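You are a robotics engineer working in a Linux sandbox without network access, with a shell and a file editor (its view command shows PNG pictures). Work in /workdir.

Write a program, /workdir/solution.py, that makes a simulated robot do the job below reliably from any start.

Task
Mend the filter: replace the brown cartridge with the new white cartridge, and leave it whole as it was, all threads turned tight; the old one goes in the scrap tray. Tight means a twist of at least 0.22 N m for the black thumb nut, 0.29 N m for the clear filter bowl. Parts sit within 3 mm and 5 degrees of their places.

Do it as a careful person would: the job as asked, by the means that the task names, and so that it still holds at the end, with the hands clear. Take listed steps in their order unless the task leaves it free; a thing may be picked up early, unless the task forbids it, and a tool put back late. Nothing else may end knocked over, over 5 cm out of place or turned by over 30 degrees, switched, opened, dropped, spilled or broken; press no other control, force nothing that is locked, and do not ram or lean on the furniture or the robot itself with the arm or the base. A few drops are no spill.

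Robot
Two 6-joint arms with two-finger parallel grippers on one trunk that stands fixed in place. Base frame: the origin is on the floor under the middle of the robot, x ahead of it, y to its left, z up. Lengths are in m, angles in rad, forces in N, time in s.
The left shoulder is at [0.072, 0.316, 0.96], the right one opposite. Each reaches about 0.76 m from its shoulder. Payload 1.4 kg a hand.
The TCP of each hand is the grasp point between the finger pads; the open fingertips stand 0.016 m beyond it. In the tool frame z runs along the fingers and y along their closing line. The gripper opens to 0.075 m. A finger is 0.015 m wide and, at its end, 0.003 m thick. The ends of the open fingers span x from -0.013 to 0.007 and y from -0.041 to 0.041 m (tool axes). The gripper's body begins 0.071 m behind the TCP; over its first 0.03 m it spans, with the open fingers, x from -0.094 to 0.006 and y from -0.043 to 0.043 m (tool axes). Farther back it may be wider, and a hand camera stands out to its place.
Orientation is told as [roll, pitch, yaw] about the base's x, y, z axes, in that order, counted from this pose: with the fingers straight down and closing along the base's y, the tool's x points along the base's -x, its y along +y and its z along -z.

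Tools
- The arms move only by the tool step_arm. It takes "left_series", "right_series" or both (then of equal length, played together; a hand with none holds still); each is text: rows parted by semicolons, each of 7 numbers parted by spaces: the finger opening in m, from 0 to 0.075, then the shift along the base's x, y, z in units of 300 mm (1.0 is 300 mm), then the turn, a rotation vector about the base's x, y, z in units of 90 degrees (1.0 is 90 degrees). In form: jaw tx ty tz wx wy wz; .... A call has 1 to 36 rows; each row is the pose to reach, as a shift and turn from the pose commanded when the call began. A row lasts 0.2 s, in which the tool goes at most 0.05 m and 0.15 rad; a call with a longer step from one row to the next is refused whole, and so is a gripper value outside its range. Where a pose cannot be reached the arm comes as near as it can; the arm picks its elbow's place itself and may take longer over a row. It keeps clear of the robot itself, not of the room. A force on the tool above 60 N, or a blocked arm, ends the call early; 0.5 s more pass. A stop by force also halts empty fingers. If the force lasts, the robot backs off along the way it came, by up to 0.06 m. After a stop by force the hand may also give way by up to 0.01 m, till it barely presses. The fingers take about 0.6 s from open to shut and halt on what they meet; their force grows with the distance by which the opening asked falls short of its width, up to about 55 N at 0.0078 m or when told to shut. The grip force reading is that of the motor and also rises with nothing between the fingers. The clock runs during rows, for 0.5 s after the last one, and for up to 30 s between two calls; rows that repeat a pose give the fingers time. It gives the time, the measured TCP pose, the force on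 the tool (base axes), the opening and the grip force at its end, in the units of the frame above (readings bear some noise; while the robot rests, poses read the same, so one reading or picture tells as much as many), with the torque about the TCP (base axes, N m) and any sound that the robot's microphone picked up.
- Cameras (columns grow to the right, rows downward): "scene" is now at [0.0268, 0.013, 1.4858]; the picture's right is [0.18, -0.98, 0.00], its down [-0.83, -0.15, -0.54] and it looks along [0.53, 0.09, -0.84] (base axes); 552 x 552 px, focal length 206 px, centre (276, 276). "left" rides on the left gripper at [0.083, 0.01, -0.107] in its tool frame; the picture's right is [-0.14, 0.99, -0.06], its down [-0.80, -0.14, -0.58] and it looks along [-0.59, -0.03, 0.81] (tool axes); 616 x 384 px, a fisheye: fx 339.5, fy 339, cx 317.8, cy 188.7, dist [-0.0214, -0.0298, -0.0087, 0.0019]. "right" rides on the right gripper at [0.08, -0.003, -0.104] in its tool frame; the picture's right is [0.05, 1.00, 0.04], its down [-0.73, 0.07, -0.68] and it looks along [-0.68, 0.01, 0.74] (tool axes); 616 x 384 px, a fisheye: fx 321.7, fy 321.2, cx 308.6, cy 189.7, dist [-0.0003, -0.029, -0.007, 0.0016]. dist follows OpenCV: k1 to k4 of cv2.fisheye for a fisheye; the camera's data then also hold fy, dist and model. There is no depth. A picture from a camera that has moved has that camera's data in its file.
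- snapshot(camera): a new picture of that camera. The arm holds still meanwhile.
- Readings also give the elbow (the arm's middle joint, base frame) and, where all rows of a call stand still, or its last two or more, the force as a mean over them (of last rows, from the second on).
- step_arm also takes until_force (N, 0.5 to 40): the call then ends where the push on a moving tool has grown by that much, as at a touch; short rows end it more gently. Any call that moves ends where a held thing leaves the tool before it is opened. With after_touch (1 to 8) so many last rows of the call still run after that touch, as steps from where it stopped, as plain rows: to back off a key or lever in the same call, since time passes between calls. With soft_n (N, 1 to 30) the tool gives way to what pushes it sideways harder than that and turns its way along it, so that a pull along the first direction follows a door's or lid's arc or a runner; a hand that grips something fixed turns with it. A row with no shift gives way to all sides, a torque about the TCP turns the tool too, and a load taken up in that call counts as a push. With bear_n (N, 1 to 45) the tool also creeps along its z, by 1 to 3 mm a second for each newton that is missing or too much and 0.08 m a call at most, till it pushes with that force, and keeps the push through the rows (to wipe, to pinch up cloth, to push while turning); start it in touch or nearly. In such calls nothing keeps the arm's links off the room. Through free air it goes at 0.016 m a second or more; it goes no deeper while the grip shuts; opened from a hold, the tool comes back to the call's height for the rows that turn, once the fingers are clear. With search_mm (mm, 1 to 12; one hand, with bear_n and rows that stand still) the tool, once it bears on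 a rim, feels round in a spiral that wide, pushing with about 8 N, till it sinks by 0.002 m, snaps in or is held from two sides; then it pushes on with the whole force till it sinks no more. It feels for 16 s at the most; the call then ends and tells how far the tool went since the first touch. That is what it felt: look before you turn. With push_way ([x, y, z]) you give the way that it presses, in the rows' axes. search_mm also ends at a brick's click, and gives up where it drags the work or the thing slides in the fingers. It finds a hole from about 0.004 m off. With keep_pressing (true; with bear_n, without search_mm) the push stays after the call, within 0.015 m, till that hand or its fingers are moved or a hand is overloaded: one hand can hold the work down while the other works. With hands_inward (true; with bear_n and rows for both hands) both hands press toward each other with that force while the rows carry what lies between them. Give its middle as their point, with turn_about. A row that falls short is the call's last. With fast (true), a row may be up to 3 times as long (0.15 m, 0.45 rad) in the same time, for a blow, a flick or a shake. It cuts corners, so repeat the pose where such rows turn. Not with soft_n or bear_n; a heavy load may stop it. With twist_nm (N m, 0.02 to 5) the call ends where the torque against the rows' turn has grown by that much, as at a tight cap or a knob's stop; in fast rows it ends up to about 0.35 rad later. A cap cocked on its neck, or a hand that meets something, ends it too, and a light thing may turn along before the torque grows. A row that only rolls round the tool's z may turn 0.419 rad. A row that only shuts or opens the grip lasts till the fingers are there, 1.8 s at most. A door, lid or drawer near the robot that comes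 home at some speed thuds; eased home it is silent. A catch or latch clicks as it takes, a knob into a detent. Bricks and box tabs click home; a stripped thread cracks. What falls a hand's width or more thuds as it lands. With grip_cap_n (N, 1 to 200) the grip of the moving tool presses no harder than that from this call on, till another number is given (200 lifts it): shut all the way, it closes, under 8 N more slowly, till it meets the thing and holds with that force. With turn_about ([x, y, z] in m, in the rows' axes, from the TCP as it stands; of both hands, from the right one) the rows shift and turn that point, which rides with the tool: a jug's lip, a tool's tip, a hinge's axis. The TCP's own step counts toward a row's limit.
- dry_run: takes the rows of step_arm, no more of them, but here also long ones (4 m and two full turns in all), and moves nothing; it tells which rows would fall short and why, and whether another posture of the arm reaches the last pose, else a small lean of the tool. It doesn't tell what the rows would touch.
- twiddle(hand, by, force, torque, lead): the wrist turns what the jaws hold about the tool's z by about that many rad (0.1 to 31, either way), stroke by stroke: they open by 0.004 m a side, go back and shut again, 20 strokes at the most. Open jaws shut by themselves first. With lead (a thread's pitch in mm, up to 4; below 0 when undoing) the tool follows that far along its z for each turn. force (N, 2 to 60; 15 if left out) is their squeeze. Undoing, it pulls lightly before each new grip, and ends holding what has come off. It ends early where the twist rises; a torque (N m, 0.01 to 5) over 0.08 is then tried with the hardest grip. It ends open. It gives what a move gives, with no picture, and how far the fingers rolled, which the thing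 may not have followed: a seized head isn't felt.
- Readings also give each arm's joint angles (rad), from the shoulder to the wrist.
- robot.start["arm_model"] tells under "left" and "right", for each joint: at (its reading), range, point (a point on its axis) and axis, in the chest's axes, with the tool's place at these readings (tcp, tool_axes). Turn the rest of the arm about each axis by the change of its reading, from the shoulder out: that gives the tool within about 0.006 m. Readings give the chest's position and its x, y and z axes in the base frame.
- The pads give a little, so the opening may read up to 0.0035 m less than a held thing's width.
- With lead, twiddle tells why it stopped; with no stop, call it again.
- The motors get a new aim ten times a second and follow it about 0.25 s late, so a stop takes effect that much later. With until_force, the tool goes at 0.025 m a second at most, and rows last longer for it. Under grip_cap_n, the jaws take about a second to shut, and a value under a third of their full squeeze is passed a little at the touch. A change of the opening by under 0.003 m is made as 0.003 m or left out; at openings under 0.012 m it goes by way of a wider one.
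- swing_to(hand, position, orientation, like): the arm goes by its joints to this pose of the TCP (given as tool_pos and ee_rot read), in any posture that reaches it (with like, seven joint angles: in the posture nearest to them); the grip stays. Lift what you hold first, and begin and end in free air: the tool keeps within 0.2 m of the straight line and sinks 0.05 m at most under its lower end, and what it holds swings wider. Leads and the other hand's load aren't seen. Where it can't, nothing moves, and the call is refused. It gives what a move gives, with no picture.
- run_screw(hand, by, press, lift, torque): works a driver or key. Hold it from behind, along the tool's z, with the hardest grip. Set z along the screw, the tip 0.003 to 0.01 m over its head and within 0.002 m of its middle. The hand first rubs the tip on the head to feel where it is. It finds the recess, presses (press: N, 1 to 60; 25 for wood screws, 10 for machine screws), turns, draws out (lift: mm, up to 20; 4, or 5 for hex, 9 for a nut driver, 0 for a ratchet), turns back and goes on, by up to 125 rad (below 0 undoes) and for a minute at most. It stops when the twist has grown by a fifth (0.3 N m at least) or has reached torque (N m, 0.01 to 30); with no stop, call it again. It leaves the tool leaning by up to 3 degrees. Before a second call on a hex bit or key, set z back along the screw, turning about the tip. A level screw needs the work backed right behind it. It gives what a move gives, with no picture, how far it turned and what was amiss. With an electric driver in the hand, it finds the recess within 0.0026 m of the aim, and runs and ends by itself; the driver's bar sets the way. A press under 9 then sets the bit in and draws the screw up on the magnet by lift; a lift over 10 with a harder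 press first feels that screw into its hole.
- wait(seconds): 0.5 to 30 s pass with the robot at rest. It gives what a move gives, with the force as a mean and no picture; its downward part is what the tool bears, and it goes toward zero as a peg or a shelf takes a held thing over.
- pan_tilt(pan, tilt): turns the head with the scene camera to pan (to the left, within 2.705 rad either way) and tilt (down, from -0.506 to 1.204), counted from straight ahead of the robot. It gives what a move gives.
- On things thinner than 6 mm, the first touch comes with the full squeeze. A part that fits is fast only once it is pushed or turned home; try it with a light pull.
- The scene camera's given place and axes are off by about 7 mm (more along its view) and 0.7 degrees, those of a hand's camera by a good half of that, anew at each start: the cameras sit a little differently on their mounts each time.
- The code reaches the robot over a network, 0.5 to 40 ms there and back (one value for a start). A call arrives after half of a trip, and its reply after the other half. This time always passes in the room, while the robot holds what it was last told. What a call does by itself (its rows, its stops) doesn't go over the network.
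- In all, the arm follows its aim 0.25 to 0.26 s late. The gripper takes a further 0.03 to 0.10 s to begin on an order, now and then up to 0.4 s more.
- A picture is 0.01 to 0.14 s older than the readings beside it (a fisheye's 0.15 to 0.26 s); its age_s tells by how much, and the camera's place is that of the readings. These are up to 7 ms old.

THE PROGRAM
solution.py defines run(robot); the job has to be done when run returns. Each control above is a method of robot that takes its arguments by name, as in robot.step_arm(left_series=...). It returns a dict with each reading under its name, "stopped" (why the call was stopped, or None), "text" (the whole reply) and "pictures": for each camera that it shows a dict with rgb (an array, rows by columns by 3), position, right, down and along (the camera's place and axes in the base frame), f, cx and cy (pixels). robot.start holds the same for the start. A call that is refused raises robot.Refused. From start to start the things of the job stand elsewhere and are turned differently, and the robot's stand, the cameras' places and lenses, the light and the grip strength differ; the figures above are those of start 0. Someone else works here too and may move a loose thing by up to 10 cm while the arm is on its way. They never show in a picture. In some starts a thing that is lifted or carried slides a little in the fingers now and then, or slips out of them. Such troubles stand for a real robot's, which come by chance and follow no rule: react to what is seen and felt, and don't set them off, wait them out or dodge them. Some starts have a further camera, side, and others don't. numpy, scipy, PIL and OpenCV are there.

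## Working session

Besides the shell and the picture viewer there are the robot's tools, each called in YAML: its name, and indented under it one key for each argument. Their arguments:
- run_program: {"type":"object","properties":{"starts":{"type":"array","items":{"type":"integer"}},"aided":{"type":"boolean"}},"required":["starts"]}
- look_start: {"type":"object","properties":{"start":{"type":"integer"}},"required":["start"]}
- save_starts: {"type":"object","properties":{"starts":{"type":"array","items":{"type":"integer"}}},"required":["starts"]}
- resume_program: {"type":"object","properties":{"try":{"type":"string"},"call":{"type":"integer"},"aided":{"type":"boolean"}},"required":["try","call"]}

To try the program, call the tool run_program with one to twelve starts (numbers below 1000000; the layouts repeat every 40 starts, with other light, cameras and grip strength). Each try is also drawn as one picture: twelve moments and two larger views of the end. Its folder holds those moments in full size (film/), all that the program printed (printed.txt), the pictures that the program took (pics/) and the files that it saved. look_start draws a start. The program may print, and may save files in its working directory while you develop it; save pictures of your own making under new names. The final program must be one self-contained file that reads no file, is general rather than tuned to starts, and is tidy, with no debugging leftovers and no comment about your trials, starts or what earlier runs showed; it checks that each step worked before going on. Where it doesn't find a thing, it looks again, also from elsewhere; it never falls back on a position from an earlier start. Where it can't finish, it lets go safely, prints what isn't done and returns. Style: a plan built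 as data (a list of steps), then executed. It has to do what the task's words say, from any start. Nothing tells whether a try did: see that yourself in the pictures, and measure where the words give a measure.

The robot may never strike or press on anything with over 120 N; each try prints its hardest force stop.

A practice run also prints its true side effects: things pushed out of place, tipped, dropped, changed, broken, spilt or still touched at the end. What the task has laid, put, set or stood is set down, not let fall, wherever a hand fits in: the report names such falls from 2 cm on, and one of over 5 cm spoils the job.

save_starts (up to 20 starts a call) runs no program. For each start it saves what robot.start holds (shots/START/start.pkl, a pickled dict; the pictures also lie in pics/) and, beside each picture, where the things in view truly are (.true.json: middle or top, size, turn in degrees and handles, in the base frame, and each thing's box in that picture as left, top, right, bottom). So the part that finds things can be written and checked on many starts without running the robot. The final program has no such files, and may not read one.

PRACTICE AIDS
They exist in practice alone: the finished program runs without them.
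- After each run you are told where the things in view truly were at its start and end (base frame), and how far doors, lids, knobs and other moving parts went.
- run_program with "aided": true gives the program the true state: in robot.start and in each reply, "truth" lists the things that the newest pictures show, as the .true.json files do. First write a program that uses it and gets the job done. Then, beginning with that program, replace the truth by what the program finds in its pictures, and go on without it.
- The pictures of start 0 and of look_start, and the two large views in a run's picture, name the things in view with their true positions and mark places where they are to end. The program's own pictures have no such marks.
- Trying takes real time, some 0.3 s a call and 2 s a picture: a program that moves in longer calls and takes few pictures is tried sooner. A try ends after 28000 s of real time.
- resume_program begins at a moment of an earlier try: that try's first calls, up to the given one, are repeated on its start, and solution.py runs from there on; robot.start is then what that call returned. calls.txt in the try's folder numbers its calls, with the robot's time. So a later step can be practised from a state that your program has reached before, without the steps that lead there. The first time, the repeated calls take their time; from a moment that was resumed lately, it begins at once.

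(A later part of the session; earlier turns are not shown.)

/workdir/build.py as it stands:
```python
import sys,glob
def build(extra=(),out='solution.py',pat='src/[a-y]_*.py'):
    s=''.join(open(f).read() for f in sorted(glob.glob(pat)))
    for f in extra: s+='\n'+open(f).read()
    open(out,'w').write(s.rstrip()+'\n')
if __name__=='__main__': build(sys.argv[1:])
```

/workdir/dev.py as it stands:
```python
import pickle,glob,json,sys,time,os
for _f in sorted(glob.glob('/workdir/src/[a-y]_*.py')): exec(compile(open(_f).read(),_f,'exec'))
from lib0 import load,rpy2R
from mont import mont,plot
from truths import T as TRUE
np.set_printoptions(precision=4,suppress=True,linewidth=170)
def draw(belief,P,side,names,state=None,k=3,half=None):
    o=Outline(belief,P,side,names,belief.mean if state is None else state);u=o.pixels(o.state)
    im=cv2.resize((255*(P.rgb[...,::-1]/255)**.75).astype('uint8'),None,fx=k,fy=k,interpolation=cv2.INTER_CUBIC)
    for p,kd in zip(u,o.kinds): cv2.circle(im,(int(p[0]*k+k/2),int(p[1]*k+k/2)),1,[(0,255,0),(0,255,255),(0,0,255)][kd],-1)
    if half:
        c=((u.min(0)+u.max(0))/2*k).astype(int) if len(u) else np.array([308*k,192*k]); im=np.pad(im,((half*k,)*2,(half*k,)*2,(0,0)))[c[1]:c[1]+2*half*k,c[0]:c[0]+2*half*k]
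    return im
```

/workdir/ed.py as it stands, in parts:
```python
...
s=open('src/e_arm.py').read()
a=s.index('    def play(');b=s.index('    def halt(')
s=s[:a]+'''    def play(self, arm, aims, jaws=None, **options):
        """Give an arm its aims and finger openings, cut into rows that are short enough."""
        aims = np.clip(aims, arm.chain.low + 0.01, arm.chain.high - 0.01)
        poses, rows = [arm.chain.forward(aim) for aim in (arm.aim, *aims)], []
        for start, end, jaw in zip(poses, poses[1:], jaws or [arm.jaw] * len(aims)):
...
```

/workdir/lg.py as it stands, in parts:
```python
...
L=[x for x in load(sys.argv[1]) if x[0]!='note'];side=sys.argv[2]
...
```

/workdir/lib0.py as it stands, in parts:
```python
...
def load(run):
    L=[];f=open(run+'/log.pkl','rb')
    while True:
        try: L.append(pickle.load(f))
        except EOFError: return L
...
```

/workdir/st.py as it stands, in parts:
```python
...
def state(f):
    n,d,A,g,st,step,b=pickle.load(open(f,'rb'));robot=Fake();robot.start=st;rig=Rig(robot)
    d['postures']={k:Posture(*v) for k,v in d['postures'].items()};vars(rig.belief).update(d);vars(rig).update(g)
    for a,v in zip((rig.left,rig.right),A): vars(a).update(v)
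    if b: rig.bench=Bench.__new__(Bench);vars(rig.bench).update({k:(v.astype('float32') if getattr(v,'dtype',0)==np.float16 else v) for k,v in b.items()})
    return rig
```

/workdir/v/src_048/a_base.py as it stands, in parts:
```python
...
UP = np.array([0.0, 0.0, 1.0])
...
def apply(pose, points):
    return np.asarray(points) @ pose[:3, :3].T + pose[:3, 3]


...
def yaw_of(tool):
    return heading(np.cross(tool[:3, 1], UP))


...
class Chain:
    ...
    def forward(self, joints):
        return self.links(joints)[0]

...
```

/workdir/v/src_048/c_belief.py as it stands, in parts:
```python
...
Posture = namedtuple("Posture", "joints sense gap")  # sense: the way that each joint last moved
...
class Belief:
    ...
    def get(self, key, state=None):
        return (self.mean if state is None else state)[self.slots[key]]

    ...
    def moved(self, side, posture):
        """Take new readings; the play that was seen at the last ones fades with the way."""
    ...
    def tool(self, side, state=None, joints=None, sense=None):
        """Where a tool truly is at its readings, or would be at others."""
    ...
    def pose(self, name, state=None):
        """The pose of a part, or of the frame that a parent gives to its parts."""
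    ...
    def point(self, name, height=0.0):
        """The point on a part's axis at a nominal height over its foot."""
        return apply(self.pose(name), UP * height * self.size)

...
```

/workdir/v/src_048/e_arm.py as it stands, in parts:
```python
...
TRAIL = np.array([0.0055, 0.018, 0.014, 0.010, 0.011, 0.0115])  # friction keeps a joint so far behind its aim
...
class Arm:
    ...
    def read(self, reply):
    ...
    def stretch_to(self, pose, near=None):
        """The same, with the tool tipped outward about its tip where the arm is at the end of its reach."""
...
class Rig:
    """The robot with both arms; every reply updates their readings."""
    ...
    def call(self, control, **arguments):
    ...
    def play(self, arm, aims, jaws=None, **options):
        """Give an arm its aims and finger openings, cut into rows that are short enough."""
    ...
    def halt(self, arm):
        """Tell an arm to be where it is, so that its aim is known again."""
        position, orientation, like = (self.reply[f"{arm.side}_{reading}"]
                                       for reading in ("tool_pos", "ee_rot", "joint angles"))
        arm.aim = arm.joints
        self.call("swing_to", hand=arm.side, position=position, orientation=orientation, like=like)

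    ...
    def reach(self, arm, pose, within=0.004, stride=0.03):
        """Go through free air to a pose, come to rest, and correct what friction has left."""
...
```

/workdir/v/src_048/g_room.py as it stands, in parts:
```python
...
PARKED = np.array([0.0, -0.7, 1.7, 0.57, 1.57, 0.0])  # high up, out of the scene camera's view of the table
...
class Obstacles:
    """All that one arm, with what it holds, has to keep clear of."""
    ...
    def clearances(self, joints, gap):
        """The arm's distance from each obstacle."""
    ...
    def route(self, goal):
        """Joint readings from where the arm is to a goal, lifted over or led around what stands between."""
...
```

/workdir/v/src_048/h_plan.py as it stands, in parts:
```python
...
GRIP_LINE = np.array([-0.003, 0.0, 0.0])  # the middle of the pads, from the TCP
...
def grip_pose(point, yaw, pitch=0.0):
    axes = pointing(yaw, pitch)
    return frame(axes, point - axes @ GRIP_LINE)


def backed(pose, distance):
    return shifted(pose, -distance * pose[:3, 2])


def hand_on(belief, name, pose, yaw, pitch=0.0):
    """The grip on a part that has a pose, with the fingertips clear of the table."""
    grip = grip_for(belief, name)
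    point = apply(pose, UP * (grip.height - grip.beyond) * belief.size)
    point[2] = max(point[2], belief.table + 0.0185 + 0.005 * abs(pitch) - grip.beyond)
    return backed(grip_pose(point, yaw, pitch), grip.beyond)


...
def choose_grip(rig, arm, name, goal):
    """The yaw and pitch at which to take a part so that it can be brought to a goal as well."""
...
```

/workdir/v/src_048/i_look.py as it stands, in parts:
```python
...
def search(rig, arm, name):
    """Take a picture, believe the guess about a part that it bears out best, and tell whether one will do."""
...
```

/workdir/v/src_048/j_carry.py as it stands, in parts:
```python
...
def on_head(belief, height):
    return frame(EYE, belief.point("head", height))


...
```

View /workdir/v/a.png

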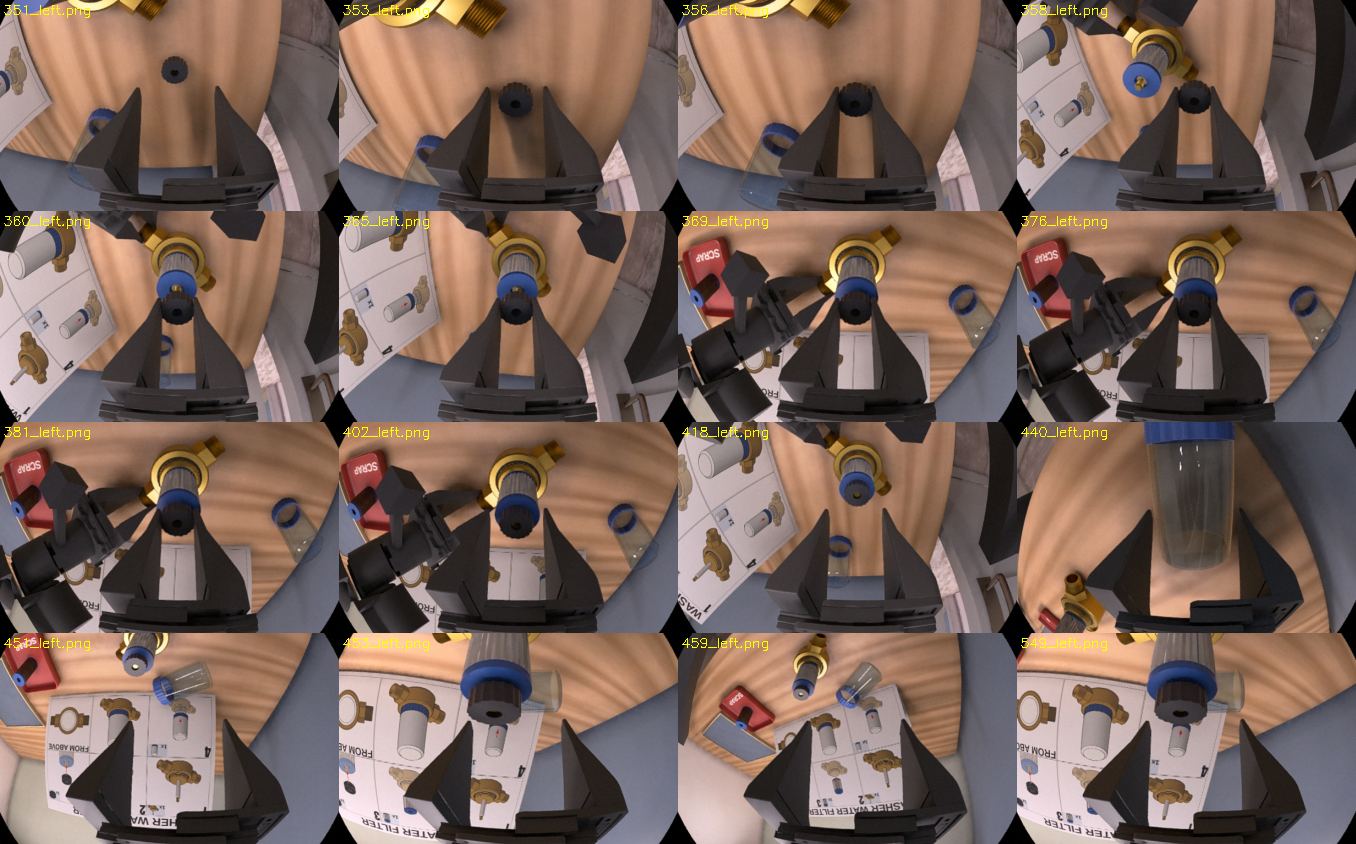

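```bash
cd /workdir && cat trace.py | head -70; cat res.py; cat ev.sh; python build.py devlib.py trace.py
```

```text
# dev instrumentation
import base64,zlib
RIG=None
def dump_belief(B):
    d={k:v for k,v in vars(B).items() if k!='chains'};d['postures']={k:tuple(v) for k,v in d['postures'].items()};return deepcopy(d)
def save(rig,name,step):
    g={k:v for k,v in vars(rig).items() if k not in('robot','belief','left','right','reply','bench')}
    pickle.dump((rig.robot.n,dump_belief(rig.belief),[{k:v for k,v in vars(a).items() if k not in('belief','chain')} for a in (rig.left,rig.right)],g,rig.start0,step,None if rig.bench is None else {k:(v.astype('float16') if getattr(v,'ndim',0)==2 and v.dtype!=bool else v) for k,v in vars(rig.bench).items()}),open(name+'.pkl','wb'))
def newrig(robot):
    st=robot.start
    rig=Rig(robot);rig.start0=dict({k:v for k,v in st.items() if k not in('truth','text')},pictures={k:dict(v,rgb=np.zeros((4,4,3))) for k,v in st['pictures'].items()});return rig
def restore(robot,blob):
    n,d,A,g,st,step,b=pickle.loads(zlib.decompress(base64.b64decode(blob)));now=robot.start;robot.start=st;rig=newrig(robot);robot.n=n
    d['postures']={k:Posture(*v) for k,v in d['postures'].items()};vars(rig.belief).update(d);vars(rig).update(g)
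    for a,v in zip((rig.left,rig.right),A): vars(a).update(v)
    if b: rig.bench=Bench.__new__(Bench);vars(rig.bench).update({k:(v.astype('float32') if getattr(v,'dtype',0)==np.float16 else v) for k,v in b.items()})
    return rig,step
def P(*a): print('#%d t%.0f'%(RIG.robot.n,getattr(RIG.robot,'t',0)),*a)
def mm(v): return np.array2string(np.asarray(v)*1000,precision=1,floatmode='fixed').replace('  ',' ').replace('  ',' ')
def tru(names):
    T=RIG.robot.truth
    return ' | '.join(f"{k} {T[TN[k]]['centre']} y{T[TN[k]]['yaw']:.0f} t{T[TN[k]]['tilt']}" for k in names if TN.get(k) in T)
def overlay(B,pic,side,names,tag):
    o=Outline(B,pic,side,names,B.mean);u=o.pixels(o.state);k=2
    if not hasattr(pic,'im'): pic.im=cv2.resize((255*(pic.rgb[...,::-1]/255)**.75).astype('uint8'),None,fx=k,fy=k,interpolation=cv2.INTER_CUBIC);pic.row=0
    for p,kd in zip(u,o.kinds): cv2.circle(pic.im,(int(p[0]*k+k/2),int(p[1]*k+k/2)),1,[(0,255,0),(0,255,255),(0,0,255)][kd],-1)
    pic.row+=1;cv2.putText(pic.im,tag,(5,30+30*pic.row),0,1,(0,255,255),2);cv2.imwrite('fit%04d.jpg'%RIG.robot.n,pic.im)
def wrap(name):
    def deco(f):
        g=globals()[name];globals()[name]=lambda *a,**k:f(g,*a,**k)
    return deco
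SC=[]
@wrap('fit_outline')
def _(g,*a,**k):
    f=g(*a,**k);SC.append('%.2f/%d'%(f.score,f.count));return f
@wrap('recognise')
def _(g,B,pic,side,name):
    RIG.robot.note(kind='look',n=RIG.robot.n,side=side,name=name,belief=dump_belief(B));SC.clear()
    rel=lambda:apply(inverse(B.tool(side)),B.middle(name));r0=rel()
    ok=g(B,pic,side,name);names=[name,*B.borne_by(name)]
    P('  look',side[0],name,*SC,'' if ok else 'FAIL',mm(rel()-r0),*['%s%s'%(n,mm(B.get(n)[2:3] if n in THREADS else B.get(n)[:2])) for n in names[1:] if n!='ports'],
      *(['hand',mm(B.get(name)[:5]),'head',mm(unseat(inverse(frame(EYE,B.point('head')))@B.pose(name))[:5])] if B.parents[name] in B.chains else []),'||',tru([n for n in names if n!='old' or len(names)==1]))
    overlay(B,pic,side,names,name+' '+' '.join(SC));return ok
PIC=[None]
@wrap('take_picture')
def _(g,*a): PIC[0]=g(*a);return PIC[0]
@wrap('search')
def _(g,rig,arm,name):
    B=rig.belief;d=dump_belief(B);SC.clear();ok=g(rig,arm,name);RIG.robot.note(kind='search',n=RIG.robot.n,side=arm.side,name=name,belief=d)
    P('  search',arm.side[0],name,ok,len(SC),'first',SC[0],'top',*sorted(SC)[::-1][:4],B.parents[name],np.round(B.get(name),3),'||',tru([name]));overlay(B,PIC[0],arm.side,[name,*B.borne_by(name)],'search %s %s'%(name,max(SC)));return ok
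def traced(step):
    def f(*a):
        try: step.action(*a)
        except Exception as e:
            P('TROUBLE',repr(e),'<'.join(x.name for x in traceback.extract_tb(e.__traceback__)[:0:-1] if x.name!='_'),'||',tru(TN))
            if not isinstance(e,Trouble): traceback.print_exc(file=sys.stdout)
            save(RIG,'x%d'%RIG.robot.n,PLAN.index(step));raise
    return step._replace(action=f)
@wrap('stroke')
def _(g,rig,name,first,last,jaw,*a):
    R0=rig.right.pose;r=g(rig,name,first,last,jaw,*a);L=rig.left
    P('  stroke %s %.2f>%.2f jaw %.1f gap %.1f rise %.1f lag6 %.0f Tz %.2f'%(name,first,last,jaw,L.gap*1e3,r*1e3,(L.aim-L.joints)[5]*1e3,rig.reply['left_torque'][2]),'gf',rig.reply['left_gripper_force'],'off',mm((apply(L.pose,GRIP_LINE)-rig.belief.point('head'))[:2]),'R',mm(offset(R0,rig.right.pose)),mm([rig.right.gap]));return r
@wrap('locate_tray')
def _(g,rig,arm):
    t=rig.bench.tray;g(rig,arm);P('  tray',t,rig.bench.tray,'||',rig.robot.truth.get('scrap tray',{}).get('centre'))
LT=[0]
@wrap('twist')
def _(g,rig):
    r=g(rig);L=rig.left
    if LT[0]!=rig.robot.n and r>.15: P('  twist %.2f lag6 %.0f Tz %.2f yaw %.3f Ryaw %.3f'%(r,(L.aim-L.joints)[5]*1e3,rig.reply['left_torque'][2],yaw_of(L.pose),yaw_of(rig.right.pose)))
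import sys,base64,zlib,pickle
b=open(sys.argv[1],'rb').read();print('call',pickle.loads(b)[0])
open('blob.py','w').write('BLOB=%r\n'%base64.b64encode(zlib.compress(b)).decode())
# ev.sh RUN a b: events in short
awk -v a=$2 -v b=$3 '/^#/{n=substr($1,2)+0; if(n>=a&&n<=b)print}' runs/$1/out.txt | grep -- "${4:-TROUBLE\|INJECT\|search\|GAVE\|turn_up\|TEXT}" | sed 's/  */ /g; s/ | .*//; s/\[ /[/g; s/ t[0-9]* / /; s/ [0-9]* first [^ ]* top \([^ ]*\) [^ ]* [^ ]* [^ ]*/ \1/; s/TROUBLE Trouble\(.*\) ||.*/\1/; s/<<lambda>//; s/ table / /' | cut -c1-${5:-170}
```

run_program:
  starts: [145]
  aided: true

```text
start 145: the program ran to its end; ended at 989 s after 434 calls; force stops 0; side effects: none; picture: runs/051_start145/film.png
truly, at the start (base frame, m): brass filter head middle [0.358, 0.136, 0.805], turned -34.0 degrees; white cartridge middle [0.325, -0.351, 0.785], turned -74.0 degrees; black thumb nut middle [0.358, 0.136, 0.858], turned -34.0 degrees; clear filter bowl middle [0.358, 0.136, 0.831], turned 48.0 degrees; brown cartridge middle [0.358, 0.136, 0.821], turned -34.0 degrees; scrap tray top [0.349, -0.063, 0.751], turned -102.0 degrees; scrap tray middle [0.349, -0.063, 0.759], turned -102.0 degrees; filter parts tray middle [0.4, -0.322, 0.754], turned -100.0 degrees; filter leaflet middle [0.602, 0.101, 0.879], turned -101.0 degrees
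truly, at the end (base frame, m): brass filter head middle [0.355, 0.214, 0.805], turned -62.0 degrees; white cartridge middle [0.355, 0.214, 0.821], turned -35.0 degrees; black thumb nut middle [0.355, 0.214, 0.858], turned 41.0 degrees; clear filter bowl middle [0.474, 0.391, 0.797], turned 120.0 degrees; brown cartridge middle [0.351, -0.062, 0.78], turned -62.0 degrees; scrap tray top [0.349, -0.063, 0.751], turned -102.0 degrees; short yellow arm middle [0.569, -0.556, 1.469], turned -102.0 degrees; right sock tree tray middle [0.662, -0.527, 1.44], turned -102.0 degrees
```

```bash
cd /workdir; cat tb.sh; ./ev.sh 051_start145 0 999 "TROUBLE\|GAVE" 260; ls runs/051_start145/*.pkl | xargs -n1 basename | tr '\n' ' '; cat st.py
```

```text
# tb.sh RUN...: troubles only
for r in "$@"; do echo "== $r $(tail -1 $r/out.txt | cut -c1-14)"; grep "TROUBLE\|TEXT\|GAVE\|Error" $r/out.txt | sed "s/ out of reach, approached as far as the arm can//; s/TROUBLE Trouble//; s/ ||.*//; s/; the commanded pose.*//" | cut -c1-150 | awk '{k=$0; sub(/^#[0-9]+ t[0-9]+/,"",k); if(k!=p)print; p=k}' | head -12; done
#175 ('stopped in row 8 (right hand): the held thing left the tool; the commanded pose is now the measured one') send<play<follow<travel<bring_over<shift_part<fitting_arm<fit_cartridge
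#339 ('stopped in row 18 (left hand): the held thing left the tool; the commanded pose is now the measured one') send<play<stroke<run_down<screw_on
#358 ('the thumb nut is not between the fingers') stroke<tighten<screw_on
#391 ('stopped in row 12 (left hand): the held thing left the tool; the commanded pose is now the measured one') send<play<stroke<run_down<screw_on
#407 ('stopped in row 18 (left hand): the held thing left the tool; the commanded pose is now the measured one') send<play<stroke<run_down<screw_on
#417 ('stopped in row 13 (left hand): the held thing left the tool; the commanded pose is now the measured one') send<play<stroke<run_down<screw_on
#427 ('stopped in row 12 (left hand): the held thing left the tool; the commanded pose is now the measured one') send<play<stroke<run_down<screw_on
#427 GAVE UP
log.pkl s0.pkl s1.pkl s10.pkl s2.pkl s3.pkl s4.pkl s5.pkl s6.pkl s7.pkl s8.pkl s9.pkl x175.pkl x339.pkl x358.pkl x391.pkl x407.pkl x417.pkl x427.pkl from dev import *
import dev
class Fake:
    class Refused(Exception): pass
def state(f):
    n,d,A,g,st,step,b=pickle.load(open(f,'rb'));robot=Fake();robot.start=st;rig=Rig(robot)
    d['postures']={k:Posture(*v) for k,v in d['postures'].items()};vars(rig.belief).update(d);vars(rig).update(g)
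    for a,v in zip((rig.left,rig.right),A): vars(a).update(v)
    if b: rig.bench=Bench.__new__(Bench);vars(rig.bench).update({k:(v.astype('float32') if getattr(v,'dtype',0)==np.float16 else v) for k,v in b.items()})
    return rig
```

```bash
cd /workdir && awk '/^#/{n=substr($1,2)+0; if(n>=312&&n<=392)print}' runs/051_start145/out.txt | sed 's/  */ /g; s/\[ /[/g; s/| new [^|]*//; s/ R \[.*//' | cut -c1-175 | grep -v "look r" | head -64
```

```text
#312 t680 stroke nut 1.55>-0.11 jaw 20.0 gap 26.7 rise 1.6 lag6 -1 Tz 0.14 gf 16.2 off [-0.4 0.1]
#313 t686 stroke nut 1.55>-0.11 jaw 20.0 gap 26.4 rise 2.1 lag6 2 Tz 0.11 gf 17.6 off [0.4 0.2]
#314 t692 stroke nut 1.55>-0.11 jaw 20.0 gap 26.4 rise 1.9 lag6 0 Tz 0.09 gf 17.0 off [-0.7 0.0]
#315 t692 look l head 0.72/514 [0.7 0.1 0.1] new[0.5 0.2] nut[106.6] || head [0.368, 0.214, 0.805] y-59 t0 | nut [0.368, 0.214, 0.862] y154 t0
#316 t699 stroke nut 1.55>-0.11 jaw 20.0 gap 26.4 rise 3.0 lag6 -1 Tz 0.13 gf 15.9 off [1.2 -0.1]
#317 t705 stroke nut 1.55>-0.11 jaw 20.0 gap 26.7 rise 3.1 lag6 2 Tz 0.09 gf 16.7 off [-0.1 0.2]
#318 t712 stroke nut 1.55>-0.11 jaw 20.0 gap 26.7 rise 2.5 lag6 1 Tz 0.10 gf 16.6 off [0.3 0.0]
#319 t718 stroke nut 1.55>-0.11 jaw 20.0 gap 26.4 rise 2.2 lag6 -0 Tz 0.09 gf 15.7 off [0.0 0.1]
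#320 t718 look l head 0.74/513 [0.2 0.2 0.1] new[0.5 0.2] nut[105.2] || head [0.368, 0.214, 0.805] y-59 t0 | nut [0.368, 0.214, 0.861] y127 t0
#321 t724 stroke nut 1.55>-0.11 jaw 20.0 gap 26.4 rise 2.9 lag6 1 Tz 0.14 gf 16.4 off [-0.7 -0.0]
#322 t730 stroke nut 1.55>-0.11 jaw 20.0 gap 26.7 rise 2.1 lag6 1 Tz 0.10 gf 16.6 off [-0.5 -0.1]
#323 t737 stroke nut 1.55>-0.11 jaw 20.0 gap 26.7 rise 2.9 lag6 3 Tz 0.08 gf 16.9 off [0.2 -0.1]
#324 t743 stroke nut 1.55>-0.11 jaw 20.0 gap 26.7 rise 2.6 lag6 0 Tz 0.07 gf 16.0 off [0.6 -0.1]
#325 t743 look l head 0.73/514 [0.7 -0.0 -0.0] new[0.5 0.1] nut[104.1] || head [0.368, 0.214, 0.805] y-59 t0 | nut [0.368, 0.214, 0.86] y106 t0
#326 t750 stroke nut 1.55>-0.11 jaw 20.0 gap 26.4 rise 2.9 lag6 -1 Tz 0.09 gf 16.8 off [-0.7 0.0]
#327 t756 stroke nut 1.55>-0.11 jaw 20.0 gap 26.4 rise 2.5 lag6 -1 Tz 0.11 gf 16.2 off [0.1 -0.2]
#328 t762 stroke nut 1.55>-0.11 jaw 20.0 gap 26.4 rise 3.5 lag6 0 Tz 0.09 gf 17.5 off [0.3 -0.2]
#329 t768 stroke nut 1.55>-0.11 jaw 20.0 gap 26.7 rise 2.9 lag6 3 Tz 0.09 gf 16.1 off [0.2 -0.2]
#330 t768 look l head 0.72/518 [-0.2 -0.1 -0.0] new[0.5 0.1] nut[102.6] || head [0.367, 0.214, 0.805] y-59 t0 | nut [0.367, 0.214, 0.858] y80 t0
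#331 t775 stroke nut 1.55>-0.11 jaw 20.0 gap 27.0 rise 3.1 lag6 -19 Tz 0.26 gf 18.0 off [-2.3 0.4]
#332 t781 stroke nut 1.55>-0.11 jaw 20.0 gap 26.7 rise 3.2 lag6 -26 Tz 0.34 gf 17.7 off [-3.3 0.6]
#333 t788 stroke nut 1.55>-0.11 jaw 20.0 gap 26.7 rise 3.1 lag6 -24 Tz 0.33 gf 17.4 off [-2.8 0.8]
#334 t794 stroke nut 1.55>-0.11 jaw 20.0 gap 26.7 rise 3.1 lag6 -25 Tz 0.30 gf 16.7 off [-2.4 0.6]
#335 t794 look l head 0.73/500 [-2.3 0.6 -0.1] new[0.5 0.1] nut[102.4] || head [0.369, 0.215, 0.805] y-60 t0 | nut [0.369, 0.215, 0.858] y53 t0
#336 t800 stroke nut 1.55>-0.11 jaw 20.0 gap 26.7 rise 2.9 lag6 -22 Tz 0.31 gf 17.1 off [-3.6 0.3]
#337 t806 stroke nut 1.55>-0.11 jaw 20.0 gap 26.7 rise 3.2 lag6 -22 Tz 0.34 gf 17.5 off [-3.8 0.2]
#338 t813 TEXT stopped in row 18 (left hand): the held thing left the tool; the commanded pose is now the measured one ['stopped in row 18 (left hand): the held thing left the
#339 t814 TROUBLE Trouble('stopped in row 18 (left hand): the held thing left the tool; the commanded pose is now the measured one') send<play<stroke<<lambda><run_down<screw_o
#343 t819 take_stock -> None
#345 t823 look l head 0.71/459 [-0.5 2.1 -0.8] new[0.5 0.1] nut[102.3] || head [0.365, 0.215, 0.805] y-59 t0 | nut [0.365, 0.216, 0.858] y53 t0
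#352 t832 look l head 0.70/563 [-0.9 0.2 -0.6] new[0.5 0.1] nut[102.6] || head [0.365, 0.215, 0.805] y-59 t0 | nut [0.365, 0.215, 0.858] y53 t0
#356 t836 look l head 0.71/569 [-0.1 -0.0 -0.4] new[0.5 0.1] nut[102.6] || head [0.365, 0.215, 0.805] y-59 t0 | nut [0.365, 0.215, 0.858] y53 t0
#356 t836 look l nut 0.69/87 [-0.0 0.0 -0.0] || nut [0.365, 0.215, 0.858] y53 t0
#358 t840 TROUBLE Trouble('the thumb nut is not between the fingers') stroke<<lambda><tighten<screw_on || head [0.367, 0.215, 0.805] y-59 t0 | nut [0.367, 0.215, 0.858] y53 t0
#362 t846 take_stock -> None
#367 t851 let_go_of_head -> None
#371 t865 search l nut True 57 first 0.84/50 top 0.84/50 0.52/26 0.50/23 0.43/22 head [-0.001 -0. 0.107 0. 0. -0. ] || nut [0.366, 0.214, 0.858] y51 t0
#373 t872 search l nut True 57 first 0.78/54 top 0.78/54 0.61/12 0.60/12 0.59/13 head [0. -0. 0.108 0. 0. 0. ] || nut [0.366, 0.214, 0.858] y51 t0
#385 t900 look l head 0.67/463 [0.6 -1.1 -0.3] new[0.5 0.2] nut[106.7] || head [0.366, 0.214, 0.805] y-61 t0 | nut [0.366, 0.214, 0.858] y51 t0
#389 t905 look l head 0.64/548 [-0.5 -0.9 -0.3] new[0.5 0.2] nut[106.7] || head [0.366, 0.214, 0.805] y-61 t0 | nut [0.366, 0.214, 0.858] y51 t0
#390 t910 TEXT stopped in row 12 (left hand): the held thing left the tool; the commanded pose is now the measured one ['stopped in row 12 (left hand): the held thing left the
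#391 t911 TROUBLE Trouble('stopped in row 12 (left hand): the held thing left the tool; the commanded pose is now the measured one') send<play<stroke<<lambda><run_down<screw_o
```

```bash
cd /workdir && cat > t40.py <<'E'
from st import *
for f in ('s10','x339','x358','x391','x427'):
    r=state(f'runs/051_start145/{f}.pkl');L=r.left
    print(f,{k:round(v*1e3,1) for k,v in L.off_middle.items()},'trail',np.round(L.trail/TRAIL,2),'bias',np.round(L.bias*1e3,1),'gap',round(L.gap*1e3,1),'grip-head',np.round((apply(L.pose,GRIP_LINE)-r.belief.point('head'))*1e3,1),'yaw',round(yaw_of(L.pose),2),'size',round(r.belief.size,3))
E
OMP_NUM_THREADS=1 python t40.py; cat t29.py; grep stroke runs/051_start145/out.txt | sed 's/  */ /g; s/\[ /[/g; s/ R \[.*//' | awk 'NR%4==0' | head -14
```

```text
s10 {-1: 0.0, 0: 0.0, 1: np.float64(-2.7)} trail [1.35 1.28 1.45 1.39 1.09 1.07] bias [ -7.  -39.8  16.3  -8.2  -1.7   7.2] gap 62.0 grip-head [-61.5  82.4 556.7] yaw 0.03 size 1.017
x339 {-1: np.float64(8.0), 0: 0.0, 1: np.float64(-2.7)} trail [1.4  1.76 1.8  1.8  1.76 1.57] bias [  5.3 -22.9 -25.3  42.3  17.2  14.6] gap 0.0 grip-head [ 19.    1.3 128. ] yaw 0.09 size 1.018
x358 {-1: np.float64(8.0), 0: 0.0, 1: np.float64(-2.7)} trail [1.43 1.7  1.8  1.8  1.79 1.6 ] bias [  3.3 -14.4 -16.6  18.1   9.5   9. ] gap 0.0 grip-head [  3.7   0.4 133.8] yaw 1.52 size 1.018
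x391 {-1: np.float64(8.0), 0: 0.0, 1: np.float64(-2.7)} trail [1.28 1.6  1.54 1.47 1.38 1.31] bias [  0.3 -12.4 -12.1   8.5   2.7   1.5] gap 0.0 grip-head [ 17.8   4.5 130.7] yaw 0.13 size 1.018
x427 {-1: np.float64(8.0), 0: 0.0, 1: np.float64(-2.7)} trail [1.19 1.08 1.37 1.4  1.35 1.13] bias [ 0.9 -4.9 -5.8  4.8  3.4 -1.1] gap 0.0 grip-head [ 17.7   4.3 129.2] yaw 0.16 size 1.018
import re,glob,sys,numpy as np
pats=sys.argv[1:] or ['runs/04[1236]*']
out=[]
for f in sorted(sum([glob.glob(p+'/out.txt') for p in pats],[])):
    S={}
    for l in open(f):
        m=re.search(r'stroke (\w+) (\S+)>(\S+) jaw (\S+) gap (\S+).*off \[\s*(\S+)\s+(\S+)\]',l)
        if m:
            n=m[1];a,b,j,g,x,y=map(float,m.groups()[1:])
            if abs(a-b)<.5: continue
            e=-(x*np.cos(b)+y*np.sin(b));s=-x*np.sin(b)+y*np.cos(b)
            S.setdefault((n,b>a),[]).append((e,s,g))
    out.append(f.split('/')[1].replace('_start','/')+' '+' '.join('%.0f,%.0f(%.1f)'%(*np.mean(v,0)[:2],np.ptp(np.array(v)[:,2])) if (v:=S.get(k)) else '-' for k in (('bowl',1),('nut',1),('nut',0),('bowl',0))))
for i in range(0,len(out),2): print(' | '.join(out[i:i+2]))
#68 t134 stroke bowl -0.04>1.54 jaw 12.0 gap 55.8 rise 2.2 lag6 30 Tz -0.10 gf 16.3 off [0.5 0.3]
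#73 t159 stroke bowl -0.04>1.54 jaw 12.0 gap 55.5 rise 2.0 lag6 28 Tz -0.15 gf 11.3 off [0.3 0.0]
#97 t214 stroke nut -0.03>1.54 jaw 20.0 gap 26.7 rise 1.6 lag6 25 Tz -0.11 gf 16.0 off [-0.1 1.8]
#102 t238 stroke nut -0.03>1.54 jaw 20.0 gap 26.7 rise 1.5 lag6 21 Tz -0.10 gf 17.1 off [0.1 1.2]
#107 t261 stroke nut -0.03>1.54 jaw 20.0 gap 27.0 rise 1.2 lag6 17 Tz -0.06 gf 16.7 off [-0.1 0.2]
#112 t285 stroke nut -0.03>1.54 jaw 20.0 gap 26.7 rise 1.7 lag6 23 Tz -0.09 gf 15.7 off [0.0 0.1]
#117 t309 stroke nut -0.03>1.54 jaw 20.0 gap 26.7 rise 1.6 lag6 21 Tz -0.07 gf 16.8 off [0.2 -0.5]
#122 t332 stroke nut -0.03>1.54 jaw 20.0 gap 26.4 rise 1.7 lag6 22 Tz -0.08 gf 16.2 off [0.5 -0.3]
#308 t661 stroke nut 1.55>-0.11 jaw 20.0 gap 26.4 rise 1.7 lag6 -4 Tz 0.11 gf 16.9 off [-1.2 0.0]
#313 t686 stroke nut 1.55>-0.11 jaw 20.0 gap 26.4 rise 2.1 lag6 2 Tz 0.11 gf 17.6 off [0.4 0.2]
#318 t712 stroke nut 1.55>-0.11 jaw 20.0 gap 26.7 rise 2.5 lag6 1 Tz 0.10 gf 16.6 off [0.3 0.0]
#323 t737 stroke nut 1.55>-0.11 jaw 20.0 gap 26.7 rise 2.9 lag6 3 Tz 0.08 gf 16.9 off [0.2 -0.1]
#328 t762 stroke nut 1.55>-0.11 jaw 20.0 gap 26.4 rise 3.5 lag6 0 Tz 0.09 gf 17.5 off [0.3 -0.2]
#333 t788 stroke nut 1.55>-0.11 jaw 20.0 gap 26.7 rise 3.1 lag6 -24 Tz 0.33 gf 17.4 off [-2.8 0.8]
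```

```bash
cd /workdir && cat > t41.py <<'E'
import pickle,glob,sys,re,numpy as np
np.set_printoptions(linewidth=200,suppress=True)
def b(f):
    n,d,A,g,st,step,bb=pickle.load(open(f,'rb'));return n,[np.round(a['bias']*1e3).astype(int) for a in A]
for i in range(2,11): print(i,*b(f'runs/051_start145/s{i}.pkl'))
for d in sorted(glob.glob('runs/04[1-7]*')):
    try: t=open(d+'/out.txt').read()
    except: continue
    st=re.findall(r"#(\d+) t\d+ TROUBLE Trouble\('stopped in row \d+ \((\w)",t)
    fs=sorted(glob.glob(d+'/s*.pkl'),key=lambda f:int(re.search(r's(\d+).pkl',f)[1]))
    if st and len(fs)>10:
        B=[b(f) for f in fs[3::2]]
        print(d[5:],st,' '.join('%d:%d/%d'%(n,abs(x[0]).max(),abs(x[1]).max()) for n,x in B))
E
python t41.py; cat lg.py | head -20
```

```text
2 15 [array([-2, -2, -3,  2,  0,  0]), array([0, 0, 0, 0, 0, 0])]
3 43 [array([-1,  0, -3,  5,  0,  0]), array([0, 0, 0, 0, 0, 0])]
4 59 [array([-1,  0, -3,  5,  0,  0]), array([-1,  1, -4, -1,  0, -1])]
5 90 [array([-2, -1, -6,  3,  0,  0]), array([-1,  1, -4, -1,  0, -1])]
6 135 [array([-2, -3, -5, -1,  0,  0]), array([-1,  1, -4, -1,  0, -1])]
7 142 [array([-2, -3, -5, -1,  0,  0]), array([-1,  1, -4, -1,  0, -1])]
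8 161 [array([-1,  0, -2, -2,  1,  0]), array([-1,  1, -4, -1,  0, -1])]
9 250 [array([ -7, -40,  16,  -8,  -2,   7]), array([ 0,  1, -2, -3,  0, -1])]
10 261 [array([ -7, -40,  16,  -8,  -2,   7]), array([ 0,  4, -3, -5, -2, -1])]
041_start100 [('317', 'l'), ('329', 'l'), ('339', 'l')] 41:6/0 99:5/4 161:8/4 243:11/3 362:5/8 435:3/8 454:8/8
041_start84 [('25', 'l')] 55:2/0 108:5/11 177:6/11 254:7/14 341:4/15 408:13/15 428:9/15
041_start99 [('211', 'l')] 39:5/0 110:5/3 156:5/3 246:4/8 364:6/10 436:8/10 458:5/10
043_start41 [('192', 'r'), ('391', 'l')] 42:6/0 88:5/3 157:6/3 235:3/8 379:58/5 528:14/17 552:12/17
import sys
from lib0 import load
import numpy as np
L=[x for x in load(sys.argv[1]) if x[0]!='note'];side=sys.argv[2]
for i in range(int(sys.argv[3]),min(len(L),int(sys.argv[4])+1)):
    n,kw,d=L[i]
    if side+'_tool_pos' in d:
        rows=kw.get(side+'_series','').split(';')
        print(i,n,'t%.1f'%d['t'],len(rows),d[side+'_tool_pos'],d[side+'_ee_rot'],'F',d[side+'_contact_force'],'gap',d[side+'_finger_gap'],d[side+'_gripper_force'],np.round(np.array(rows[-1].split()[1:4],float)*300,1))
    else: print(i,n,kw)
```

```bash
cd /workdir && python lg.py runs/051_start145 left 172 177 | cut -c1-90; cat > probe.py <<'E'
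def run(robot):
    rig=Rig(robot);L,R=rig.left,rig.right
    for arm in (L,R): rig.play(arm, np.linspace(arm.joints, PARKED, 15)[1:])
    def probe(tag):
        rig.play(L,[PARKED+0.1]*3+list(np.linspace(PARKED+.1,PARKED,6))+[PARKED]*3);print(tag,np.round((L.aim-L.joints)*1e3))
    probe('plain');probe('plain')
    rig.halt(R);probe('after swing_to right')
    rig.call('wait',seconds=.5);rig.call('pan_tilt',pan=0,tilt=1);probe('after wait')
    r=rig.call('step_arm',right_series='0.075 0.1 0 0 0 0 0;0.075 0.2 0 0 0 0 0',until_force=0.5);print(r['stopped']);probe('after force stop')
    r=rig.call('step_arm',right_series=';'.join('0.075 0 0 %f 0 0 0'%(.15*k) for k in range(1,20)));print(r['stopped'],re.search(r"out of reach.*?row (\d+)", r["text"]));probe('after short')
E
python build.py probe.py
```

```text
172 step_arm t424.2 1 [0.3172, 0.3005, 1.3057] [3.116, -1.551, -3.114] F [-0.5, -2.0, -1.4
173 snapshot {'camera': 'right'}
174 step_arm t426.9 1 [0.3172, 0.3006, 1.3057] [3.116, -1.551, -3.114] F [0.1, -2.8, -1.2]
175 swing_to t427.7 1 [0.3175, 0.3001, 1.3052] [3.052, -1.553, -3.053] F [-0.6, -1.8, -0.7
176 wait t429.2 1 [0.3175, 0.3001, 1.3052] [3.052, -1.553, -3.051] F [0.2, -0.4, 0.2] gap 
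177 step_arm t430.0 1 [0.3175, 0.3001, 1.3052] [3.052, -1.553, -3.051] F [0.4, -1.3, -0.8]
```

run_program:
  starts: [0]
  aided: true

```text
start 0: the program ran to its end; ended at 32 s after 13 calls; force stops 0; side effects: none; picture: runs/052_start0/film.png
truly, at the start (base frame, m): brass filter head middle [0.416, 0.303, 0.798], turned -51.0 degrees; white cartridge middle [0.545, -0.204, 0.779], turned 4.0 degrees; black thumb nut middle [0.416, 0.303, 0.853], turned 0.0 degrees; clear filter bowl middle [0.416, 0.303, 0.824], turned -51.0 degrees; brown cartridge middle [0.416, 0.303, 0.815], turned -51.0 degrees; scrap tray top [0.473, 0.138, 0.744], turned 73.0 degrees; scrap tray middle [0.473, 0.138, 0.752], turned 73.0 degrees; hall door middle [-0.225, 0.616, 1.005], turned to 0.0 degrees (shut 0.0, open 100.0)
truly, at the end (base frame, m): brass filter head middle [0.416, 0.303, 0.798], turned -51.0 degrees; white cartridge middle [0.545, -0.204, 0.779], turned 4.0 degrees; black thumb nut middle [0.416, 0.303, 0.853], turned 0.0 degrees; clear filter bowl middle [0.416, 0.303, 0.824], turned -51.0 degrees; brown cartridge middle [0.416, 0.303, 0.815], turned -51.0 degrees; scrap tray top [0.473, 0.138, 0.744], turned 73.0 degrees
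truly, parts that move: hall door turns from 0 (shut) to 100 (open) degrees: 0 at the start, 0 to 0 on the way, 0 at the end
plain [ -7.  -2. -16. -22.  -6.  -7.]
plain [ -3.  -0. -17. -22.  -3.  -7.]
after swing_to right [ -3.  -3. -10. -22.  -4.  -9.]
after wait [ -3.  -6.  -6. -27.  -4. -12.]
stopped in row 1 (right hand): the force on the tool changed by as much as was asked; the commanded pose now lies on the row's line, as far along as the tool got
after force stop [ -8.  -7. -26. -41.  -9. -17.]
None <re.Match object; span=(626, 679), match='out of reach, approached as far as the arm can: r>
after short [ -3.  -7. -22. -50.  -3. -21.]
```

```bash
cd /workdir && cat > probe.py <<'E'
def run(robot):
    rig=Rig(robot);L,R=rig.left,rig.right;Q=L.joints.copy()
    rig.play(R, np.linspace(R.joints, PARKED, 15)[1:])
    def probe(tag):
        o=[]
        for s in (1,-1):
            rig.play(L,list(np.linspace(Q,Q+s*.06,6))+list(np.linspace(Q+s*.06,Q,20))+[Q]*4);o.append(L.aim-L.joints)
        print(tag,'mid',np.round((o[0]+o[1])*500),'half',np.round((o[1]-o[0])*500))
    probe('plain');probe('plain')
    rig.halt(R);probe('swing_to right')
    rig.call('wait',seconds=.5);rig.call('pan_tilt',pan=0,tilt=1);probe('wait')
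    r=rig.call('step_arm',right_series=';'.join('0.075 0 0 %f 0 0 0'%(.15*k) for k in range(1,20)));probe('short')
    r=rig.call('step_arm',right_series='0.075 0 0 -0.1 0 0 0;0.075 0 0 -0.2 0 0 0',until_force=0.5);probe('stop %s'%bool(r['stopped']))
    rig.halt(L);probe('halt left')
E
python build.py probe.py
```

```text
(no output)
```

run_program:
  starts: [0]
  aided: true

```text
start 0: the program ran to its end; ended at 101 s after 21 calls; force stops 0; side effects: none; picture: runs/053_start0/film.png
truly, at the start (base frame, m): brass filter head middle [0.416, 0.303, 0.798], turned -51.0 degrees; white cartridge middle [0.545, -0.204, 0.779], turned 4.0 degrees; black thumb nut middle [0.416, 0.303, 0.853], turned 0.0 degrees; clear filter bowl middle [0.416, 0.303, 0.824], turned -51.0 degrees; brown cartridge middle [0.416, 0.303, 0.815], turned -51.0 degrees; scrap tray top [0.473, 0.138, 0.744], turned 73.0 degrees; scrap tray middle [0.473, 0.138, 0.752], turned 73.0 degrees; hall door middle [-0.225, 0.616, 1.005], turned to 0.0 degrees (shut 0.0, open 100.0)
truly, at the end (base frame, m): brass filter head middle [0.416, 0.303, 0.798], turned -51.0 degrees; white cartridge middle [0.545, -0.204, 0.779], turned 4.0 degrees; black thumb nut middle [0.416, 0.303, 0.853], turned 0.0 degrees; clear filter bowl middle [0.416, 0.303, 0.824], turned -51.0 degrees; brown cartridge middle [0.416, 0.303, 0.815], turned -51.0 degrees; scrap tray top [0.473, 0.138, 0.744], turned 73.0 degrees; hall door middle [-0.225, 0.616, 1.005], turned to 0.0 degrees (shut 0.0, open 100.0)
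truly, parts that move: hall door turns from 0 (shut) to 100 (open) degrees: 0 at the start, 0 to 0 on the way, 0 at the end
plain mid [ 0. -1. -2.  0. -1. -4.] half [ 7. 15. 14. 11.  8.  7.]
plain mid [ 1. -0. -3.  1.  2.  2.] half [ 8. 13. 15.  9.  9.  8.]
swing_to right mid [-2. -1. -1. -1. -1. -2.] half [ 7. 14. 17. 10.  9. 12.]
wait mid [-1. -2. -2. -3. -1. -3.] half [ 8. 15. 14. 10. 10. 10.]
short mid [ 1. -1. -3.  2.  0.  0.] half [ 6. 15. 16.  9.  8.  7.]
stop True mid [ 5. 12. 10. 11.  6.  5.] half [ 9. 20. 10. 14. 10. 14.]
halt left mid [-0.  2. -5.  4.  1. -0.] half [ 8. 13. 13. 10.  9.  5.]
```

```bash
cd /workdir && sed -n 364,376p runs/050_start145/calls.txt | tr '\n' ';'; python - <<'E'
import json
for n in ('418_left','421_left','108_left'):
    d=json.load(open(f'/workdir/runs/050_start145/pics/{n}.json'));print(n,{k:d[k] for k in d if k in('position','along','t','down')})
E
```

```text
364 955.6 s step_arm;365 956.3 s step_arm;366 957.0 s step_arm;367 958.0 s step_arm;368 960.0 s step_arm;369 960.0 s snapshot;370 960.6 s snapshot;371 966.5 s step_arm;372 966.6 s snapshot;373 968.6 s wait;374 969.4 s step_arm;375 970.6 s step_arm;376 972.5 s step_arm;418_left {'position': [0.3495, 0.1382, 1.0319], 'down': [0.1879, 0.7786, 0.5988], 'along': [0.2793, 0.5421, -0.7926]}
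421_left {'position': [0.3938, 0.435, 0.978], 'down': [0.6834, -0.2981, 0.6664], 'along': [0.5778, -0.3369, -0.7434]}
108_left {'position': [0.3874, 0.4098, 0.9774], 'down': [0.7541, -0.062, 0.6539], 'along': [0.6378, -0.169, -0.7515]}
```

```bash
cd /workdir && cat > probe.py <<'E'
def run(robot):
    def show(r,tag):
        t=[x for x in r.get('truth',[]) if 'bowl' in str(x.get('name'))];print(tag,[(x.get('centre') or x.get('middle')) for x in t])
    show(robot.snapshot(camera='left'),'before')
    p=np.array(robot.wait(seconds=.5)['left_tool_pos']);print(p)
    d=(np.array([.47,.39,p[2]+.02])-p)/.3/4
    for k in range(4):
        r=robot.step_arm(left_series=';'.join('0.072 %f %f %f 0 0 %f'%(*(d*s),-.2*s) for s in (.25,.5,.75,1,1)))
        show(robot.snapshot(camera='left'),r['left_tool_pos']);show(robot.snapshot(camera='scene'),'  scene')
    r=robot.step_arm(left_series='0.072 0 0 -0.1 0 0 0;0.072 0 0 -0.2 0 0 0');show(robot.snapshot(camera='left'),r['left_tool_pos'])
E
python build.py probe.py
```

```text
(no output)
```

resume_program:
  try: "050_start145"
  call: 370
  aided: true

```text
start 145: the program ran to its end; ended at 969 s after 16 calls; force stops 0; side effects: filter head is still touched; picture: runs/054_start145/film.png
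truly, at the start (base frame, m): brass filter head middle [0.358, 0.136, 0.805], turned -34.0 degrees; white cartridge middle [0.325, -0.351, 0.785], turned -74.0 degrees; black thumb nut middle [0.358, 0.136, 0.858], turned -34.0 degrees; clear filter bowl middle [0.358, 0.136, 0.831], turned 48.0 degrees; brown cartridge middle [0.358, 0.136, 0.821], turned -34.0 degrees; scrap tray top [0.349, -0.063, 0.751], turned -102.0 degrees; scrap tray middle [0.349, -0.063, 0.759], turned -102.0 degrees; filter parts tray middle [0.4, -0.322, 0.754], turned -100.0 degrees; filter leaflet middle [0.602, 0.101, 0.879], turned -101.0 degrees
truly, at the end (base frame, m): brass filter head middle [0.381, 0.218, 0.805], turned -61.0 degrees; white cartridge middle [0.381, 0.218, 0.822], turned -72.0 degrees; black thumb nut middle [0.381, 0.218, 0.859], turned -29.0 degrees; clear filter bowl middle [0.476, 0.39, 0.797], turned 76.0 degrees; brown cartridge middle [0.354, -0.069, 0.78], turned -64.0 degrees; scrap tray top [0.349, -0.063, 0.751], turned -102.0 degrees; filter leaflet middle [0.602, 0.101, 0.879], turned -101.0 degrees; scrap tray middle [0.349, -0.063, 0.759], turned -102.0 degrees
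before [[0.476, 0.39, 0.797]]
[0.3803 0.2124 0.9249]
[0.4057, 0.2574, 0.9409] [[0.476, 0.39, 0.797]]
  scene [[0.476, 0.39, 0.797]]
[0.4276, 0.3008, 0.9467] [[0.476, 0.39, 0.797]]
  scene [[0.476, 0.39, 0.797]]
[0.4506, 0.3447, 0.9529] [[0.476, 0.39, 0.797]]
  scene [[0.476, 0.39, 0.797]]
[0.4675, 0.3694, 0.955] [[0.476, 0.39, 0.797]]
  scene [[0.476, 0.39, 0.797]]
[0.4546, 0.3671, 0.893] [[0.476, 0.39, 0.797]]
```

```bash
cd /workdir && cat > t42.py <<'E'
from st import *
r=state('runs/051_start145/x358.pkl');L=r.left;B=r.belief;L.shunned=[]
B.mean[B.slots['head'][0]]+=.015
print('bowl',B.point('bowl').round(3),'head',B.point('head').round(3))
for y0 in (1.3,):
    L.joints=L.stretch_to(grip_pose(B.point('head')+UP*.174,y0));B.moved('left',Posture(L.joints,L.sense,.044));L.gap=L.jaw=.044
    yaw,pitch=choose_grip(r,L,'bowl',on_head(B,.0424));print('grip',yaw,pitch)
    L.jaw=.072;goal=backed(hand_on(B,'bowl',B.pose('bowl'),yaw,pitch),.05);O=Obstacles(r,L)
    for j in O.route(L.stretch_to(goal)):
        T=B.tool('left',None,j);print(np.round((T[:3,3]-B.point('bowl'))*1e3),round(yaw_of(T),2),np.round(O.clearances(j,.072)*1e3).astype(int))
    print('cam',apply(L.chain.forward(j),B.mounts['left'][:3,3]).round(3))
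E
OMP_NUM_THREADS=1 python t42.py; grep -h "TROUBLE.*\(bowl\|nut\) \(has moved\|is not where\)" runs/04[0-7]*/out.txt | sed 's/ ||.*//' | cut -c1-170 | head
```

```text
bowl [0.462 0.403 0.749] head [0.373 0.223 0.747]
grip -0.04829359903028663 0.0
[ -83. -173.  171.] 1.22 [155 197 290  86 101 145  69  52 122 270  52 134 140 193]
[ -77. -165.  170.] 1.13 [154 202 302  78  99 144  76  53 120 278  52 134 138 196]
[ -71. -155.  169.] 1.04 [153 208 315  69  98 143  81  56 119 285  55 135 128 192]
[ -64. -145.  167.] 0.95 [151 215 330  61  96 143  87  62 120 291  59 138 118 181]
[ -58. -135.  165.] 0.86 [149 223 347  54  94 143  95  66 122 299  62 142 110 171]
[ -52. -123.  163.] 0.77 [147 231 364  46  92 144 102  70 125 307  65 145 103 161]
[ -46. -111.  160.] 0.68 [144 231 383  41  89 145 111  75 130 316  69 147  91 152]
[-41. -99. 157.] 0.59 [141 228 403  36  87 146 120  81 137 326  74 149  78 144]
[-35. -85. 154.] 0.5 [138 234 423  39  85 148 130  88 137 336  80 151  64 138]
[-30. -72. 150.] 0.41 [135 256 441  36  83 151 141  96 138 348  87 154  50 133]
[-24. -58. 146.] 0.32 [131 278 445  32  74 154 153 105 140 359  95 158  37 130]
[-19. -43. 142.] 0.23 [127 298 451  30  64 157 165 115 143 372 105 163  26 130]
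[-14. -28. 138.] 0.14 [122 311 456  31  54 162 179 127 148 385 116 170  20 132]
[ -9. -13. 133.] 0.05 [118 325 461  34  45 166 193 139 153 399 127 177  18 137]
[ -4.   2. 128.] -0.04 [113 339 466  39  31 172 205 151 160 412 140 185  19 144]
cam [0.385 0.411 0.978]
#293 t697 TROUBLE Trouble('the bowl has moved') seen_grip<straddle<take<take_for_fitting<start_thread<screw_on
#265 t571 TROUBLE Trouble('the thumb nut is not where it should be') check<seen_grip<straddle<take<take_for_fitting<start_thread<screw_on
#310 t790 TROUBLE Trouble('the bowl is not where it should be') check<seen_grip<straddle<take<take_for_fitting<start_thread<screw_on
#83 t191 TROUBLE Trouble('the bowl is not where it should be') check<check_grip<set_down<shift_part<take_off
#284 t682 TROUBLE Trouble('the bowl has moved') seen_grip<straddle<take<take_for_fitting<start_thread<screw_on
#224 t490 TROUBLE Trouble('the thumb nut is not where it should be') check<seen_grip<straddle<take<take_for_fitting<start_thread<screw_on
```

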